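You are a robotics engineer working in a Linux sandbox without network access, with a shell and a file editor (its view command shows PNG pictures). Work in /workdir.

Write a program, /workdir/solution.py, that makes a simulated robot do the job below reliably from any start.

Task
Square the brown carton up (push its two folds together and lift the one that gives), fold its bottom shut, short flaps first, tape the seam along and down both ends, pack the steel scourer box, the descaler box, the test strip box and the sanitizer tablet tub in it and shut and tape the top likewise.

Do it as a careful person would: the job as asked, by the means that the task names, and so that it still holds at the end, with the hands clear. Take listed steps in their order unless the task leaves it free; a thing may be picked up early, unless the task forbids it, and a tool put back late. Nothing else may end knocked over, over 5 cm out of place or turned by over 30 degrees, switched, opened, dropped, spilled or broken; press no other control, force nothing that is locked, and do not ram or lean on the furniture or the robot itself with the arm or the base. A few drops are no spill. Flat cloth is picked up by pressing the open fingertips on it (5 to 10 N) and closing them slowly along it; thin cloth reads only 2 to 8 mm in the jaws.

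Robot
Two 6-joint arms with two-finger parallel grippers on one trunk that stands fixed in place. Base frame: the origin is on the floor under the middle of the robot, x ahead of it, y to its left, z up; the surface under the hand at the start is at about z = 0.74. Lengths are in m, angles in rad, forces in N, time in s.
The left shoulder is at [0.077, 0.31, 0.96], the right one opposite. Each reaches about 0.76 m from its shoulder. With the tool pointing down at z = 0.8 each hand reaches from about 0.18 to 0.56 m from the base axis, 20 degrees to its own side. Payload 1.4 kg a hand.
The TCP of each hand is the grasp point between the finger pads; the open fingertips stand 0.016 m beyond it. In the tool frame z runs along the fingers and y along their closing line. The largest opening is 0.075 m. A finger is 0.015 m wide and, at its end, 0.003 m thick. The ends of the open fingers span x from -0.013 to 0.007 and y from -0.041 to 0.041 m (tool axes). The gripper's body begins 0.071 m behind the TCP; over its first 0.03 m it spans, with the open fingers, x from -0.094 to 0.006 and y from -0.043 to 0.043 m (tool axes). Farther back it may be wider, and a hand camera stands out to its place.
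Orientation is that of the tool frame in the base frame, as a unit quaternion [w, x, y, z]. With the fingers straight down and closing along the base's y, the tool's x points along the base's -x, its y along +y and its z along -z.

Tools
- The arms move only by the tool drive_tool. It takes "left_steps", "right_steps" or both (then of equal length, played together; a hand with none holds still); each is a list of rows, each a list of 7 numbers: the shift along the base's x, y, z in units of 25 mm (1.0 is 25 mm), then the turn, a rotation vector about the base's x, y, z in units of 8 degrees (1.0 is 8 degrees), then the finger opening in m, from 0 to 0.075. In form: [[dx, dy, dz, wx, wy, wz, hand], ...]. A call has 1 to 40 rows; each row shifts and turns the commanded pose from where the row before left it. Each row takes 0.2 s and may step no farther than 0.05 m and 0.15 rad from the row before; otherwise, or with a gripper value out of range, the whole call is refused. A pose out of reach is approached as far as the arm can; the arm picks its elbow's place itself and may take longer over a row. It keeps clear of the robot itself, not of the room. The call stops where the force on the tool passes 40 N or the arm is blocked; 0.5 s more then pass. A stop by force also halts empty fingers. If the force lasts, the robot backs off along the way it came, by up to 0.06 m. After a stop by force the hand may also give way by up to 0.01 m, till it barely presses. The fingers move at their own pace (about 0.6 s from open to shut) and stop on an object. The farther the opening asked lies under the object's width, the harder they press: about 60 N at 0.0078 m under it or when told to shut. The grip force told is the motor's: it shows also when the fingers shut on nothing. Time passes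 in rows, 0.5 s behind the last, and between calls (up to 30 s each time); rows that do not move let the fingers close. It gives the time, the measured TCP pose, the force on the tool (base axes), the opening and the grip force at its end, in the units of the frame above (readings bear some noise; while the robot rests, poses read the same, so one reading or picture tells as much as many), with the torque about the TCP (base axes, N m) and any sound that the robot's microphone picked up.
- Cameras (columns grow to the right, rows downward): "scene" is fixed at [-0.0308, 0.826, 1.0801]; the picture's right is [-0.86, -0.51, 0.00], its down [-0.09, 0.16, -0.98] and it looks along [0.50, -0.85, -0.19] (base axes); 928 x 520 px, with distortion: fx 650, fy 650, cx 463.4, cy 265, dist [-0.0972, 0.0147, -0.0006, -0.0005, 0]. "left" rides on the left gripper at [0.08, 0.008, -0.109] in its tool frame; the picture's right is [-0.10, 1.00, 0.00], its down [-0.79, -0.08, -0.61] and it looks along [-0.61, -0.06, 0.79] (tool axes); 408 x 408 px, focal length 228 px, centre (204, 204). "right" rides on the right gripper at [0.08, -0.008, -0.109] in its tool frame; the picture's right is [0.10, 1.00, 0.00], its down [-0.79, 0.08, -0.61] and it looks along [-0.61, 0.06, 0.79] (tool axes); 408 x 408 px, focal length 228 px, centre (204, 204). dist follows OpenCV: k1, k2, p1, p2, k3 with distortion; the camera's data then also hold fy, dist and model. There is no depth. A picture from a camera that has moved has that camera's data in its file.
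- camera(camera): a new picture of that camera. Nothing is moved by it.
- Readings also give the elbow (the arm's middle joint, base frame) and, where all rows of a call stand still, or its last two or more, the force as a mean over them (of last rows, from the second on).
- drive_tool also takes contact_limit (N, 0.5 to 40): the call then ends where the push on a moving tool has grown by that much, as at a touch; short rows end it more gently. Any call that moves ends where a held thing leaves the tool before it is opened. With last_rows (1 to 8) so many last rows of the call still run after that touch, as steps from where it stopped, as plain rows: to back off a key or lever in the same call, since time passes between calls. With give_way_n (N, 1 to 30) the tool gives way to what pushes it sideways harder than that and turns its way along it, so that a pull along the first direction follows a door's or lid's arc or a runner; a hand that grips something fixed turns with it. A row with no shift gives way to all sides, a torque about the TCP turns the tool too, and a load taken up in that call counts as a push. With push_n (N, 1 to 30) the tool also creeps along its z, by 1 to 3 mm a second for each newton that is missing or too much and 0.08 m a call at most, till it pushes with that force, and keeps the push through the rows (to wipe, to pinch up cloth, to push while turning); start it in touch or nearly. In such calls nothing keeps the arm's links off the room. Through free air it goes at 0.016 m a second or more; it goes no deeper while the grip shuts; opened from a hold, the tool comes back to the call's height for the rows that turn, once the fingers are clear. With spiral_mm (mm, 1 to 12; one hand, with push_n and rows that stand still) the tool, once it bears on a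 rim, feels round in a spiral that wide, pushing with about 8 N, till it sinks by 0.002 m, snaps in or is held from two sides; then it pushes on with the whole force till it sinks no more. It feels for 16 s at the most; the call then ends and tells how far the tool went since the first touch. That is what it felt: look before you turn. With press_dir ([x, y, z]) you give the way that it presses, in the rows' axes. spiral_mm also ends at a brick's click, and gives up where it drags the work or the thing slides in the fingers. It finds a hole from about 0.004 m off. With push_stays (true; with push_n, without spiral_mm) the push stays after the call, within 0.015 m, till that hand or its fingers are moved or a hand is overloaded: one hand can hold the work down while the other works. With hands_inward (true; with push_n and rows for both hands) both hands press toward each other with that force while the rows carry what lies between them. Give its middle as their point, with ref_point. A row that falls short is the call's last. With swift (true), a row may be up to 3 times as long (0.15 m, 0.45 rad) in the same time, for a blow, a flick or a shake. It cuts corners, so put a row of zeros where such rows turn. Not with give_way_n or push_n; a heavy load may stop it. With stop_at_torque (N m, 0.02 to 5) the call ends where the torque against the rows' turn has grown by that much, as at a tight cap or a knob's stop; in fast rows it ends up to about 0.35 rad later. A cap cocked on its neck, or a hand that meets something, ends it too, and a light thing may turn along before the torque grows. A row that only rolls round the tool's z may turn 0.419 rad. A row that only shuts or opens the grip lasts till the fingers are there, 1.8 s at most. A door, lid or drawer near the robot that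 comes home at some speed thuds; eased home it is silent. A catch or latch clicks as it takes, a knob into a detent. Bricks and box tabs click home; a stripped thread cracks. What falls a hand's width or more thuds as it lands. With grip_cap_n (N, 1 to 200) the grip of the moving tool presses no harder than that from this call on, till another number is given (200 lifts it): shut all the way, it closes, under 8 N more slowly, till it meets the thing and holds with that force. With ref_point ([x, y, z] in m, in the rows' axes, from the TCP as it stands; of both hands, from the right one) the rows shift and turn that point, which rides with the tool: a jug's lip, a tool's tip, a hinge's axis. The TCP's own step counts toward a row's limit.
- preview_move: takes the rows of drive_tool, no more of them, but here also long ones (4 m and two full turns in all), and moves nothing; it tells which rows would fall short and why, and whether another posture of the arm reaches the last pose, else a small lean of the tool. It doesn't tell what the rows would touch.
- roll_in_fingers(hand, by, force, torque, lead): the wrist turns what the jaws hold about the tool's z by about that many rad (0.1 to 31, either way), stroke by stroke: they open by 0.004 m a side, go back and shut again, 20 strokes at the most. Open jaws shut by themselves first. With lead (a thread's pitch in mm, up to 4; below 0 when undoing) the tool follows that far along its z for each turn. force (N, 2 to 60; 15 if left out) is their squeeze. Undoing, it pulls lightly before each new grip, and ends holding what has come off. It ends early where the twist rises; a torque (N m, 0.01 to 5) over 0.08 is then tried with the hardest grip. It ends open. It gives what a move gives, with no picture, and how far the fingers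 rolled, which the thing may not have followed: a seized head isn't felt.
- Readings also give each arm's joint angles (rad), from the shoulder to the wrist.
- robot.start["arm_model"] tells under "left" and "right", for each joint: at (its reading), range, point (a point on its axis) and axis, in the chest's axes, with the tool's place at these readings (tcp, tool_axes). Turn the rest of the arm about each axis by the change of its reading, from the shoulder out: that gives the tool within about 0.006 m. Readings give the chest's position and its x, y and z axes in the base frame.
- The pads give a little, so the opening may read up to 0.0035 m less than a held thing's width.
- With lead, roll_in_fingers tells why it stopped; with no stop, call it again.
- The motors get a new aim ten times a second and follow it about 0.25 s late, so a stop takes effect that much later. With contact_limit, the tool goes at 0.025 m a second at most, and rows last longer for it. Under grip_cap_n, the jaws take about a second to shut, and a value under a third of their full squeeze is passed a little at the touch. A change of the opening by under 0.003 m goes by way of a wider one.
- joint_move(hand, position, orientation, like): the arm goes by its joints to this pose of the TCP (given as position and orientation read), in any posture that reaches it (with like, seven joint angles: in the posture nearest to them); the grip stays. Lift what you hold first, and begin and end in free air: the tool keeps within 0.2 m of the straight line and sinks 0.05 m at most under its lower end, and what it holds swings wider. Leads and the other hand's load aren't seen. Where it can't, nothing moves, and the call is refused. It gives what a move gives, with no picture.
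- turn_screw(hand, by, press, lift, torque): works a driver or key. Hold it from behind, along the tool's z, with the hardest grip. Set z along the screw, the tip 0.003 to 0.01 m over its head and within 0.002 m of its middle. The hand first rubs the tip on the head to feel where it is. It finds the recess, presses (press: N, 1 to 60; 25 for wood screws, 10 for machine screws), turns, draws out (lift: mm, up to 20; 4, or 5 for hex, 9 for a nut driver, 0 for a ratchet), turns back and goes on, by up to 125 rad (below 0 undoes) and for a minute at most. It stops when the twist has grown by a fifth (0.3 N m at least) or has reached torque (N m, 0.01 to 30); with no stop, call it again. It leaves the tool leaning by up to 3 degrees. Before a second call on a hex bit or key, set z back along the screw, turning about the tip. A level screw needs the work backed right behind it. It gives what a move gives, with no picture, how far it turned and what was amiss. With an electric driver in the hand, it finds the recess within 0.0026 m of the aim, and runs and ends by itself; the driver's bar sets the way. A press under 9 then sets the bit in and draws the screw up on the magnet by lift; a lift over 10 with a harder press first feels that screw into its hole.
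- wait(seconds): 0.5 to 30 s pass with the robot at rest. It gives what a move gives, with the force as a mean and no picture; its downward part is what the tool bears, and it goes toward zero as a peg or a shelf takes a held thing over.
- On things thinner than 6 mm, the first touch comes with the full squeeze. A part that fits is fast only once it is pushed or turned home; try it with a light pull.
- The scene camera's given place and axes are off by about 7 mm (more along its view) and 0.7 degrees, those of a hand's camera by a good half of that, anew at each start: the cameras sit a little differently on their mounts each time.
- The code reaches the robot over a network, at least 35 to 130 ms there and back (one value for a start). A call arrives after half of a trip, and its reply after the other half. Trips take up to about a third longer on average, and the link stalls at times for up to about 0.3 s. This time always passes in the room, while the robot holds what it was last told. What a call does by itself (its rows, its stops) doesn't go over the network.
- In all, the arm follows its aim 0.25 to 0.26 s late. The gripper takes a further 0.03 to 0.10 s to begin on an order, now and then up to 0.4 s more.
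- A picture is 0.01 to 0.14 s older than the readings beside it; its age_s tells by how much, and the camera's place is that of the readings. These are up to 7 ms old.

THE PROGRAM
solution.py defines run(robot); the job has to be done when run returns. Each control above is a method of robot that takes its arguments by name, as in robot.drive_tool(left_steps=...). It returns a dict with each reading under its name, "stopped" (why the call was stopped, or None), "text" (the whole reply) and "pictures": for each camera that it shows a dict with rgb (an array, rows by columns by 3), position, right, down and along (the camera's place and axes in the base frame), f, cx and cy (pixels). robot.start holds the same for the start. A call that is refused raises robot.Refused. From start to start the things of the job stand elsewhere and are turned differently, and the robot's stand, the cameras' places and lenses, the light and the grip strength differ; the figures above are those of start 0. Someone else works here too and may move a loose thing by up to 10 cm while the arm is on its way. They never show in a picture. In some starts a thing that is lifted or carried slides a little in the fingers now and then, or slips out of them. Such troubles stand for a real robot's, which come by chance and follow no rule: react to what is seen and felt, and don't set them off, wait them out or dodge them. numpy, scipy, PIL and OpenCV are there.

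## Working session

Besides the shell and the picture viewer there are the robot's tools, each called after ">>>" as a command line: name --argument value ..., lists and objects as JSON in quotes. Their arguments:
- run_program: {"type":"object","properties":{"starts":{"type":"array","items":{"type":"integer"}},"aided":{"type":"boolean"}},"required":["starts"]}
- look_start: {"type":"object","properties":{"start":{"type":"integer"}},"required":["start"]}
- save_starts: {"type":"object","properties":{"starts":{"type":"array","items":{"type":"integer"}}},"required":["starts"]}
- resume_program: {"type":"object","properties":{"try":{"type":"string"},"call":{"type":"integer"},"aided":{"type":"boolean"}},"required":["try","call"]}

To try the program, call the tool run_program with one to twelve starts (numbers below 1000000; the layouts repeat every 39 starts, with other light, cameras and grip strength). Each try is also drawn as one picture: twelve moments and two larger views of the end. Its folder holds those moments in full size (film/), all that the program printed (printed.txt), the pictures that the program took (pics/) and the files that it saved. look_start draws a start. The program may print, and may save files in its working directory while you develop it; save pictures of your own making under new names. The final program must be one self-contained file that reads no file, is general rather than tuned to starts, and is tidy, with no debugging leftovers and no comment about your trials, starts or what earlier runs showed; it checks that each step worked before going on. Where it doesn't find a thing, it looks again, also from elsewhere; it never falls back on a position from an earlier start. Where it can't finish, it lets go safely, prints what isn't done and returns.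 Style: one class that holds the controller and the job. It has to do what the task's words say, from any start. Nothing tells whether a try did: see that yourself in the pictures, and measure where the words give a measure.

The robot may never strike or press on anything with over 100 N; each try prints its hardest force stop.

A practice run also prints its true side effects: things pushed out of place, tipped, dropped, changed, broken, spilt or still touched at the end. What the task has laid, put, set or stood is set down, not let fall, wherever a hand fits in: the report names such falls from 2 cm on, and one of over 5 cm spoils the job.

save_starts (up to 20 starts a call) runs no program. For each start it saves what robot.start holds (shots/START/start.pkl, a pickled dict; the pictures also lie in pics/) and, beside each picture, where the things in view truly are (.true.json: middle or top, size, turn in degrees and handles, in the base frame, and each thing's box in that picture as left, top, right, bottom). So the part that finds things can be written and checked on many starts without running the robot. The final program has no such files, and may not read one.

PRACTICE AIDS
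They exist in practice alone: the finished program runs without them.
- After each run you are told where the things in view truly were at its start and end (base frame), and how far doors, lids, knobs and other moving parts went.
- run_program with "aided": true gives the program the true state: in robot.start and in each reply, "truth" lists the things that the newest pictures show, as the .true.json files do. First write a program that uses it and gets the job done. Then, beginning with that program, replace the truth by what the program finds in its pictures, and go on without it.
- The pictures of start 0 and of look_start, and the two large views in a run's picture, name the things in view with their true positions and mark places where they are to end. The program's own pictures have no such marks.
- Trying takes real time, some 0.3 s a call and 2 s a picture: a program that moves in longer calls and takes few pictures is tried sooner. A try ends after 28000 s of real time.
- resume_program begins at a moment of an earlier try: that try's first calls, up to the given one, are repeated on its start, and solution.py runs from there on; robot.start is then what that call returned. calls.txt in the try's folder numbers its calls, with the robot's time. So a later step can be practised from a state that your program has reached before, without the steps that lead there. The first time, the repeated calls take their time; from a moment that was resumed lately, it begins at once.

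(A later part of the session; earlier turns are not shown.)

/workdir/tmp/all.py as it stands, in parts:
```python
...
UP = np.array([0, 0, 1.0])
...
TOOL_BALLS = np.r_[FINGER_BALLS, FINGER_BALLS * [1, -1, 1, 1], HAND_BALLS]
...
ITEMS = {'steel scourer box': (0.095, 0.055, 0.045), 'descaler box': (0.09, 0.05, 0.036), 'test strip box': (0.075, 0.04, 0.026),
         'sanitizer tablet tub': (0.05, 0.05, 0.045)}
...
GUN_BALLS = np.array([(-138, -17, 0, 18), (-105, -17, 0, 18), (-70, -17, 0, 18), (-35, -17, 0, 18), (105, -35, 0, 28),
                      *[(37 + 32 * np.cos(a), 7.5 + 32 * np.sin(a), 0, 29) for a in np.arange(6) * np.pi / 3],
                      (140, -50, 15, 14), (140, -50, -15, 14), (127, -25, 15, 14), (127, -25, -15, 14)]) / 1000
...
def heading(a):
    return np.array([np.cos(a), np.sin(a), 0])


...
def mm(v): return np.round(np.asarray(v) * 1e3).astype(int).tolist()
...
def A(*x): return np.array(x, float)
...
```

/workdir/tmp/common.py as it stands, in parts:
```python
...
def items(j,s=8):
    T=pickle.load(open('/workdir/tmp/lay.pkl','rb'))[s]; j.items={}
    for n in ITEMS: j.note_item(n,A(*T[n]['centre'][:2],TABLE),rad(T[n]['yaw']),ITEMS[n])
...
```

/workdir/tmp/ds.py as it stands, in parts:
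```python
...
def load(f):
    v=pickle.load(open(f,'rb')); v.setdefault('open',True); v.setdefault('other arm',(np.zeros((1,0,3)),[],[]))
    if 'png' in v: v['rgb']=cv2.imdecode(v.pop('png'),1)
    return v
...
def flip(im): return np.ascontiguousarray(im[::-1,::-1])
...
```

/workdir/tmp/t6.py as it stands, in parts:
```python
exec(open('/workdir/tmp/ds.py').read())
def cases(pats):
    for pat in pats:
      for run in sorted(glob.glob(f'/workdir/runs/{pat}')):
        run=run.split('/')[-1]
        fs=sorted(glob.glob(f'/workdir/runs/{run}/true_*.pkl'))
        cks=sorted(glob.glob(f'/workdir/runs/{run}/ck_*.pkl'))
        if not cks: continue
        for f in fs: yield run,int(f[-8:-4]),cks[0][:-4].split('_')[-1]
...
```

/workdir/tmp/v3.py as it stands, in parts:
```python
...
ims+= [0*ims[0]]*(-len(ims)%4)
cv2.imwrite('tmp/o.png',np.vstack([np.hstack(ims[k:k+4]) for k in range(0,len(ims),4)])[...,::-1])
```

View /workdir/runs/069_start16/pics/169_left.png

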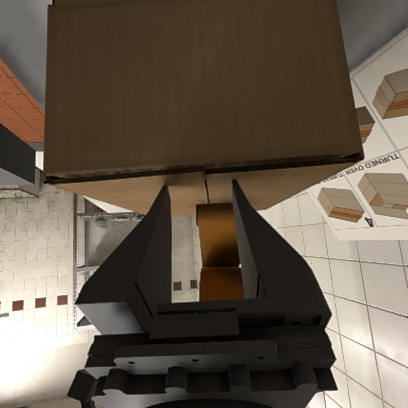

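```bash
cd /workdir
cat > tmp/q.py <<'E'
import sys; A_=sys.argv[1:]; __name__='x'
exec(open('/workdir/tmp/t6.py').read())
nb=len(TOOL_BALLS)
for run,n,ck in cases(A_):
    T,c,_=pickle.load(open(f'/workdir/runs/{run}/true_{n:04d}.pkl','rb'))
    f=f'/workdir/runs/{run}/view_{n-1:04d}.pkl'; v=pickle.load(open(f,'rb')); g=v['truth'].get('red tape gun') or T.get('red tape gun')
    if v['hand']!='left' or not g or g['centre'][2]<.85: continue
    B=v['other arm'][0][0][nb:nb+len(GUN_BALLS)]
    G=GUN_BALLS[:,:3]; Rb=Rotation.align_vectors(B-B.mean(0),G-G.mean(0))[0].as_matrix(); pb=B.mean(0)-Rb@G.mean(0)
    ac=heading(c['yaw']+np.pi/2); way=-heading(c['yaw']); ax=np.c_[way,ac,UP]
    d=np.array(g['handles'][0])-g['centre']; db=Rb@A(-.094,-.017,0)
    lean=(d-db)@ac/.094
    off=A(v['carton']['x']-c['x'],v['carton']['y']-c['y'],0)
    print(run[4:],n,'centre',mm((g['centre']-pb)@ax),'lean %.1f'%np.degrees(lean),'tilt',g['tilt'],round(np.degrees(np.arccos(Rb[2,2]))),'roller',mm((g['centre']-pb)@ac-.14*lean),'carton err',mm(off@ac),'total',mm((g['centre']-pb+off)@ac-.14*lean))
E
python3 tmp/q.py '066_*' '064_*'
```

```text
start0 126 centre [0, -7, -3] lean -1.3 tilt 92 91 roller -4 carton err 3 total -1
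start0 181 centre [2, -7, 0] lean -0.6 tilt 92 91 roller -5 carton err 4 total -1
start11 138 centre [2, 11, -2] lean -0.5 tilt 91 91 roller 12 carton err -2 total 10
start11 193 centre [0, 7, -1] lean -0.0 tilt 90 91 roller 7 carton err -1 total 5
start13 128 centre [2, -3, -1] lean -0.3 tilt 92 91 roller -3 carton err -2 total -4
start13 183 centre [1, 1, 2] lean -0.6 tilt 91 91 roller 3 carton err 0 total 3
start16 130 centre [4, 5, -4] lean -3.1 tilt 94 91 roller 12 carton err -2 total 10
start16 136 centre [3, 5, -2] lean -3.4 tilt 92 88 roller 13 carton err 2 total 15
start16 153 centre [2, 5, -4] lean -3.6 tilt 94 91 roller 14 carton err -1 total 13
start16 159 centre [2, 5, -3] lean -3.7 tilt 92 89 roller 14 carton err 1 total 15
start16 176 centre [3, 4, -4] lean -3.3 tilt 94 91 roller 13 carton err -1 total 12
start16 182 centre [2, 5, -3] lean -3.6 tilt 92 89 roller 14 carton err 3 total 17
start2 121 centre [4, -5, 1] lean -0.3 tilt 91 91 roller -5 carton err 4 total -1
start2 127 centre [4, -5, 1] lean -0.6 tilt 87 87 roller -4 carton err 5 total 2
start2 144 centre [4, -5, 1] lean -0.7 tilt 91 91 roller -3 carton err 3 total 0
start2 203 centre [4, -2, -2] lean -0.3 tilt 91 91 roller -2 carton err 3 total 1
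start29 131 centre [1, -5, -4] lean -0.3 tilt 92 91 roller -4 carton err 0 total -4
start29 186 centre [-1, -8, -11] lean -1.5 tilt 93 91 roller -4 carton err 2 total -2
start29 401 centre [1, -2, -4] lean -3.8 tilt 94 91 roller 8 carton err 2 total 10
start29 456 centre [1, -7, -4] lean -1.0 tilt 91 91 roller -5 carton err 2 total -3
start37 181 centre [6, 2, -4] lean -0.6 tilt 91 91 roller 3 carton err -3 total 0
start37 237 centre [5, 0, -4] lean -0.5 tilt 90 90 roller 2 carton err 1 total 3
start8 140 centre [4, 0, -3] lean 1.1 tilt 91 91 roller -3 carton err 2 total -1
start0 121 centre [0, -4, -7] lean -0.9 tilt 92 91 roller -1 carton err -2 total -4
start0 127 centre [0, -4, -6] lean -0.9 tilt 88 87 roller -2 carton err 3 total 1
start0 144 centre [0, -4, -6] lean -0.8 tilt 91 91 roller -2 carton err -3 total -5
start0 150 centre [0, -5, -7] lean -0.4 tilt 87 87 roller -4 carton err 6 total 1
start0 167 centre [0, -5, -6] lean -0.0 tilt 91 91 roller -5 carton err -1 total -6
start0 173 centre [-1, -5, -6] lean -0.4 tilt 87 87 roller -4 carton err 5 total 0
start11 133 centre [1, 11, -5] lean -0.7 tilt 91 91 roller 13 carton err -3 total 9
start11 139 centre [0, 10, -4] lean -0.6 tilt 86 86 roller 11 carton err -1 total 10
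start11 156 centre [1, 11, -5] lean -0.4 tilt 91 91 roller 12 carton err -4 total 8
start11 162 centre [1, 10, -4] lean -0.4 tilt 87 86 roller 12 carton err -2 total 10
start11 179 centre [0, 11, -5] lean -0.4 tilt 91 91 roller 12 carton err -5 total 7
start11 185 centre [-1, 11, -4] lean -0.8 tilt 87 87 roller 13 carton err 0 total 13
start16 123 centre [2, 1, -6] lean 0.8 tilt 90 91 roller -1 carton err 0 total -1
start16 129 centre [1, 1, -5] lean 0.9 tilt 86 87 roller -2 carton err 2 total 1
start16 146 centre [2, 1, -6] lean 1.1 tilt 90 91 roller -2 carton err 1 total -1
start16 152 centre [1, 1, -5] lean 0.5 tilt 86 87 roller 0 carton err 2 total 2
start16 169 centre [2, 1, -6] lean 0.7 tilt 90 91 roller 0 carton err 1 total 0
start16 175 centre [1, 0, -4] lean 0.8 tilt 86 87 roller -1 carton err 3 total 2
start2 127 centre [3, -4, -3] lean -0.3 tilt 91 91 roller -3 carton err 3 total 0
start2 181 centre [4, -6, -3] lean -0.3 tilt 91 91 roller -5 carton err 3 total -2
start2 187 centre [4, -6, -2] lean -0.3 tilt 87 87 roller -5 carton err 5 total 0
start2 204 centre [4, -5, -4] lean -0.7 tilt 91 91 roller -3 carton err 6 total 2
start2 210 centre [3, -5, -3] lean -0.8 tilt 87 87 roller -3 carton err 3 total 0
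start2 227 centre [4, -6, -3] lean -0.2 tilt 91 91 roller -6 carton err 1 total -5
start2 233 centre [2, -6, -2] lean -0.4 tilt 87 87 roller -5 carton err 5 total 0
```

View /workdir/runs/069_start16/pics/170_right.png

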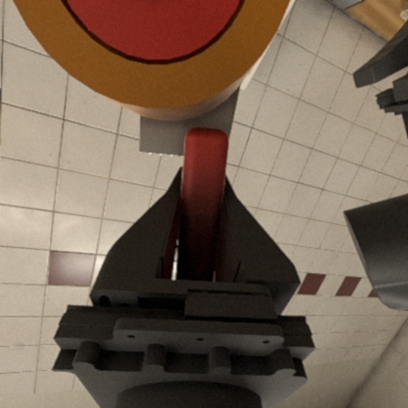

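```bash
cd /workdir; awk '$1>=178 || /^[A-Z ]* *>>/' runs/066_start8/log.txt | tail -32 | cut -c1-190 | grep -v "true: err"; echo; awk '/== 7/,0' runs/066_start37/log.txt | cut -c1-170 | grep -v "plan plan_carry" | head -50
```

```text
   197 gun False take_gun
   197 gun False take_gun
   199 gun False take_gun
   199 gun False take_gun
   199 FAILED tape_seam the tape gun cannot be found [('tape_seam', 1382), ('ready_gun', 1323), ('put_gun', 1301), ('take_gun', 1276), ('find_gun', 891)]
   206 carton True 218 0.62 0.2s at [482, -158] [-69, -180, 89] [96, 90, 92, 90] moved [1, -1] 0
   208 gun False take_gun
   208 gun False take_gun
   210 gun False take_gun
   210 gun False take_gun
   212 gun False take_gun
   212 gun False take_gun
   212 FAILED tape_seam the tape gun cannot be found [('tape_seam', 1382), ('ready_gun', 1323), ('put_gun', 1301), ('take_gun', 1276), ('find_gun', 891)]
   219 carton True 226 0.62 0.3s at [482, -157] [-68, -180, 89] [96, 89, 92, 90] moved [-1, 1] 0
Traceback (most recent call last):
  File "solution.py", line 1807, in run
    try: script(j); print('done', j.robot.n)
         ~~~~~~^^^
  File "solution.py", line 1810, in script
    def script(j): j.chain(0)
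                   ~~~~~~~^^^
  File "solution.py", line 1794, in chain
    s.stage = name; print('==', k, name, file=LOG); step(*a); s.ck(k + 1)
                                                    ~~~~^^^^
  File "solution.py", line 1627, in tape
    self.on_carton(self.tape_seam)
    ~~~~~~~~~~~~~~^^^^^^^^^^^^^^^^
  File "solution.py", line 1622, in on_carton
    raise Failed('a step has failed three times')
<run_path>.Failed: a step has failed three times

== 7 packing it
   286 item steel sc True find_items [337, 199] 70  moved [0, 0] err [2, 1] 0
   286 item descaler True find_items [487, 216] 93  moved [-3, 21] err [3, 0] -1
   286 item test str True find_items [419, 211] 86  moved [1, 4] err [4, 1] 0
   286 item sanitize True find_items [578, 108] 0  moved [-7, 0] err [2, 0] 61
   290 item steel sc True carry_item [335, 197] 69  moved [-2, -2] err [0, -1] -1
   299 down [-3, 0, 1] 0.0546
   302 set down steel sc left [286, 62, 762] in carton [-288, -27] 38 tilt 0
   305 item steel sc True carry_item [291, 62] 144  moved [1, 2] err [5, 0] -1
   315 down [-6, -1, -1] 0.0546
   318 set down steel sc right [422, -190, 770] in carton [-7, 29] 0 tilt 0
   323 item descaler True carry_item [485, 213] 92  moved [-2, -3] err [1, -3] -2
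   333 down [-4, 2, 2] 0.0499
   336 set down descaler left [284, 64, 758] in carton [-291, -28] 5 tilt 0
   339 item descaler True carry_item [288, 68] 112  moved [-2, 8] err [4, 4] 0
   349 down [1, -4, 6] 0.0503
   352 set down descaler right [331, -151, 765] in carton [-71, -47] -4 tilt 0
   356 item test str False carry_item [419, 211] 86  moved [0, 0] err [4, 1] 0
   356 FAILED pack_next the test strip box is not where it was [('pack_next', 1556), ('carry_item', 1781), ('carry_item', 1495)]
  >> 363  left hand out of reach, approached as far as the arm can: row 34 (row 34: the arm would meet the other arm; short by 0.008 m and 0.087 rad)
   367 item test str True find_items [423, 211] 85  moved [3, 0] err [8, 1] -1
Traceback (most recent call last):
  File "solution.py", line 1807, in run
    try: script(j); print('done', j.robot.n)
         ~~~~~~^^^
  File "solution.py", line 1810, in script
    def script(j): j.chain(0)
                   ~~~~~~~^^^
  File "solution.py", line 1794, in chain
    s.stage = name; print('==', k, name, file=LOG); step(*a); s.ck(k + 1)
                                                    ~~~~^^^^
  File "solution.py", line 1641, in pack
    self.find_items()
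    ~~~~~~~~~~~~~~~^^
  File "solution.py", line 930, in find_items
    raise Failed(f'the {missing[0]} cannot be found')
<run_path>.Failed: the sanitizer tablet tub cannot be found
```

```bash
cd /workdir; cat > tmp/v4.py <<'E'
exec(open('/workdir/tmp/ds.py').read())
ims=[]
for a in sys.argv[1:]:
    run,n=a.split(':'); v=load(f'runs/{run}/view_{int(n):04d}.pkl'); im=flip(v['rgb']); cv2.putText(im,a[4:]+' '+v['tag'],(5,20),0,.6,(255,255,0),2); ims.append(im)
    print(a,{k[:8]:(mm(t['centre']),t['yaw'],t.get('tilt')) for k,t in v['truth'].items() if k in ITEMS or 'gun' in k})
ims+= [0*ims[0]]*(-len(ims)%4)
cv2.imwrite('tmp/o.png',np.vstack([np.hstack(ims[k:k+4]) for k in range(0,len(ims),4)])[...,::-1])
E
ls runs/066_start8/view_* | tail -6 | tr '\n' ' '; ls runs/066_start37/view_* | tail -16 | sed 's/.*view_//' | tr '\n' ' '
```

```text
runs/066_start8/view_0205.pkl runs/066_start8/view_0208.pkl runs/066_start8/view_0210.pkl runs/066_start8/view_0212.pkl runs/066_start8/view_0217.pkl runs/066_start8/view_0218.pkl 0261.pkl 0270.pkl 0271.pkl 0282.pkl 0283.pkl 0286.pkl 0290.pkl 0305.pkl 0320.pkl 0323.pkl 0339.pkl 0354.pkl 0356.pkl 0362.pkl 0367.pkl 0369.pkl 
```

```bash
cd /workdir; python3 tmp/v4.py 066_start8:195 066_start8:197 066_start8:199 066_start8:204 066_start37:286 066_start37:320 066_start37:354 066_start37:356 066_start37:362 066_start37:367 066_start37:369 066_start37:339 | cut -c1-250; grep -n -B3 -A3 " 185 " runs/066_start8/log.txt | cut -c1-250
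```

```text
066_start8:195 {'steel sc': ([263, 32, 762], 102.0, 0), 'descaler': ([453, 34, 758], -131.0, 0), 'test str': ([321, 119, 753], -21.0, 0), 'sanitize': ([557, 27, 762], -147.0, 0)}
066_start8:197 {'steel sc': ([263, 32, 762], 102.0, 0), 'descaler': ([453, 34, 758], -131.0, 0), 'test str': ([321, 119, 753], -21.0, 0), 'sanitize': ([557, 27, 762], -147.0, 0)}
066_start8:199 {'steel sc': ([263, 32, 762], 102.0, 0), 'descaler': ([453, 34, 758], -131.0, 0), 'test str': ([321, 119, 753], -21.0, 0), 'sanitize': ([557, 27, 762], -147.0, 0)}
066_start8:204 {'steel sc': ([263, 32, 762], 102.0, 0), 'descaler': ([453, 34, 758], -131.0, 0), 'test str': ([321, 119, 753], -21.0, 0), 'sanitize': ([557, 27, 762], -147.0, 0)}
066_start37:286 {'steel sc': ([335, 198, 762], 70.0, 0), 'descaler': ([484, 216, 758], -86.0, 0), 'test str': ([415, 210, 753], -94.0, 0), 'sanitize': ([576, 108, 762], 119.0, 0)}
066_start37:320 {'steel sc': ([422, -190, 770], -73.0, 0), 'descaler': ([484, 216, 758], -86.0, 0), 'test str': ([415, 210, 753], -94.0, 0), 'sanitize': ([576, 108, 762], 119.0, 0)}
066_start37:354 {'steel sc': ([435, -174, 770], -71.0, 0), 'descaler': ([331, -151, 765], -77.0, 0), 'test str': ([415, 210, 753], -94.0, 0)}
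066_start37:356 {'steel sc': ([435, -174, 770], -71.0, 0), 'descaler': ([331, -151, 765], -77.0, 0), 'test str': ([415, 210, 753], -94.0, 0)}
066_start37:362 {'steel sc': ([435, -174, 770], -71.0, 0), 'test str': ([415, 210, 753], -94.0, 0)}
066_start37:367 {'steel sc': ([435, -174, 770], -71.0, 0), 'test str': ([415, 210, 753], -94.0, 0)}
066_start37:369 {'steel sc': ([435, -174, 770], -71.0, 0), 'test str': ([415, 210, 753], -94.0, 0), 'sanitize': ([576, 108, 762], 119.0, 0)}
066_start37:339 {'steel sc': ([422, -190, 770], -73.0, 0), 'descaler': ([284, 64, 758], -68.0, 0), 'test str': ([415, 210, 753], -94.0, 0)}
82-   177    true: err [4, 1] [1, -1] z -1 {'back b': 90, 'front b': 90, 'left b': 100, 'left wall': 88, 'right b': 96}
83-   179 gun True take_gun [386, -595] 38 moved [6, 3] err [2, 1] 0 tilt 0
84-  >> 183 stopped in row 3 (right hand): the held thing left the tool; the commanded pose is now the measured one
85:   185 FAILED tape_seam a move was stopped (stopped in row 3 (right hand): the held thing left the tool; the commanded pose is now the measured one) [('tape_seam', 1386), ('travel', 733), ('move', 1787), ('move', 530), ('play', 585)]
86-   193 carton True 236 0.67 0.2s at [482, -157] [-69, -180, 89] [95, 90, 92, 90] moved [0, 3] 0
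87-   193    true: err [4, 5] [1, 1] z -1 {'back b': 90, 'front b': 90, 'left b': 100, 'left wall': 88, 'right b': 96}
88-   195 gun False take_gun
```

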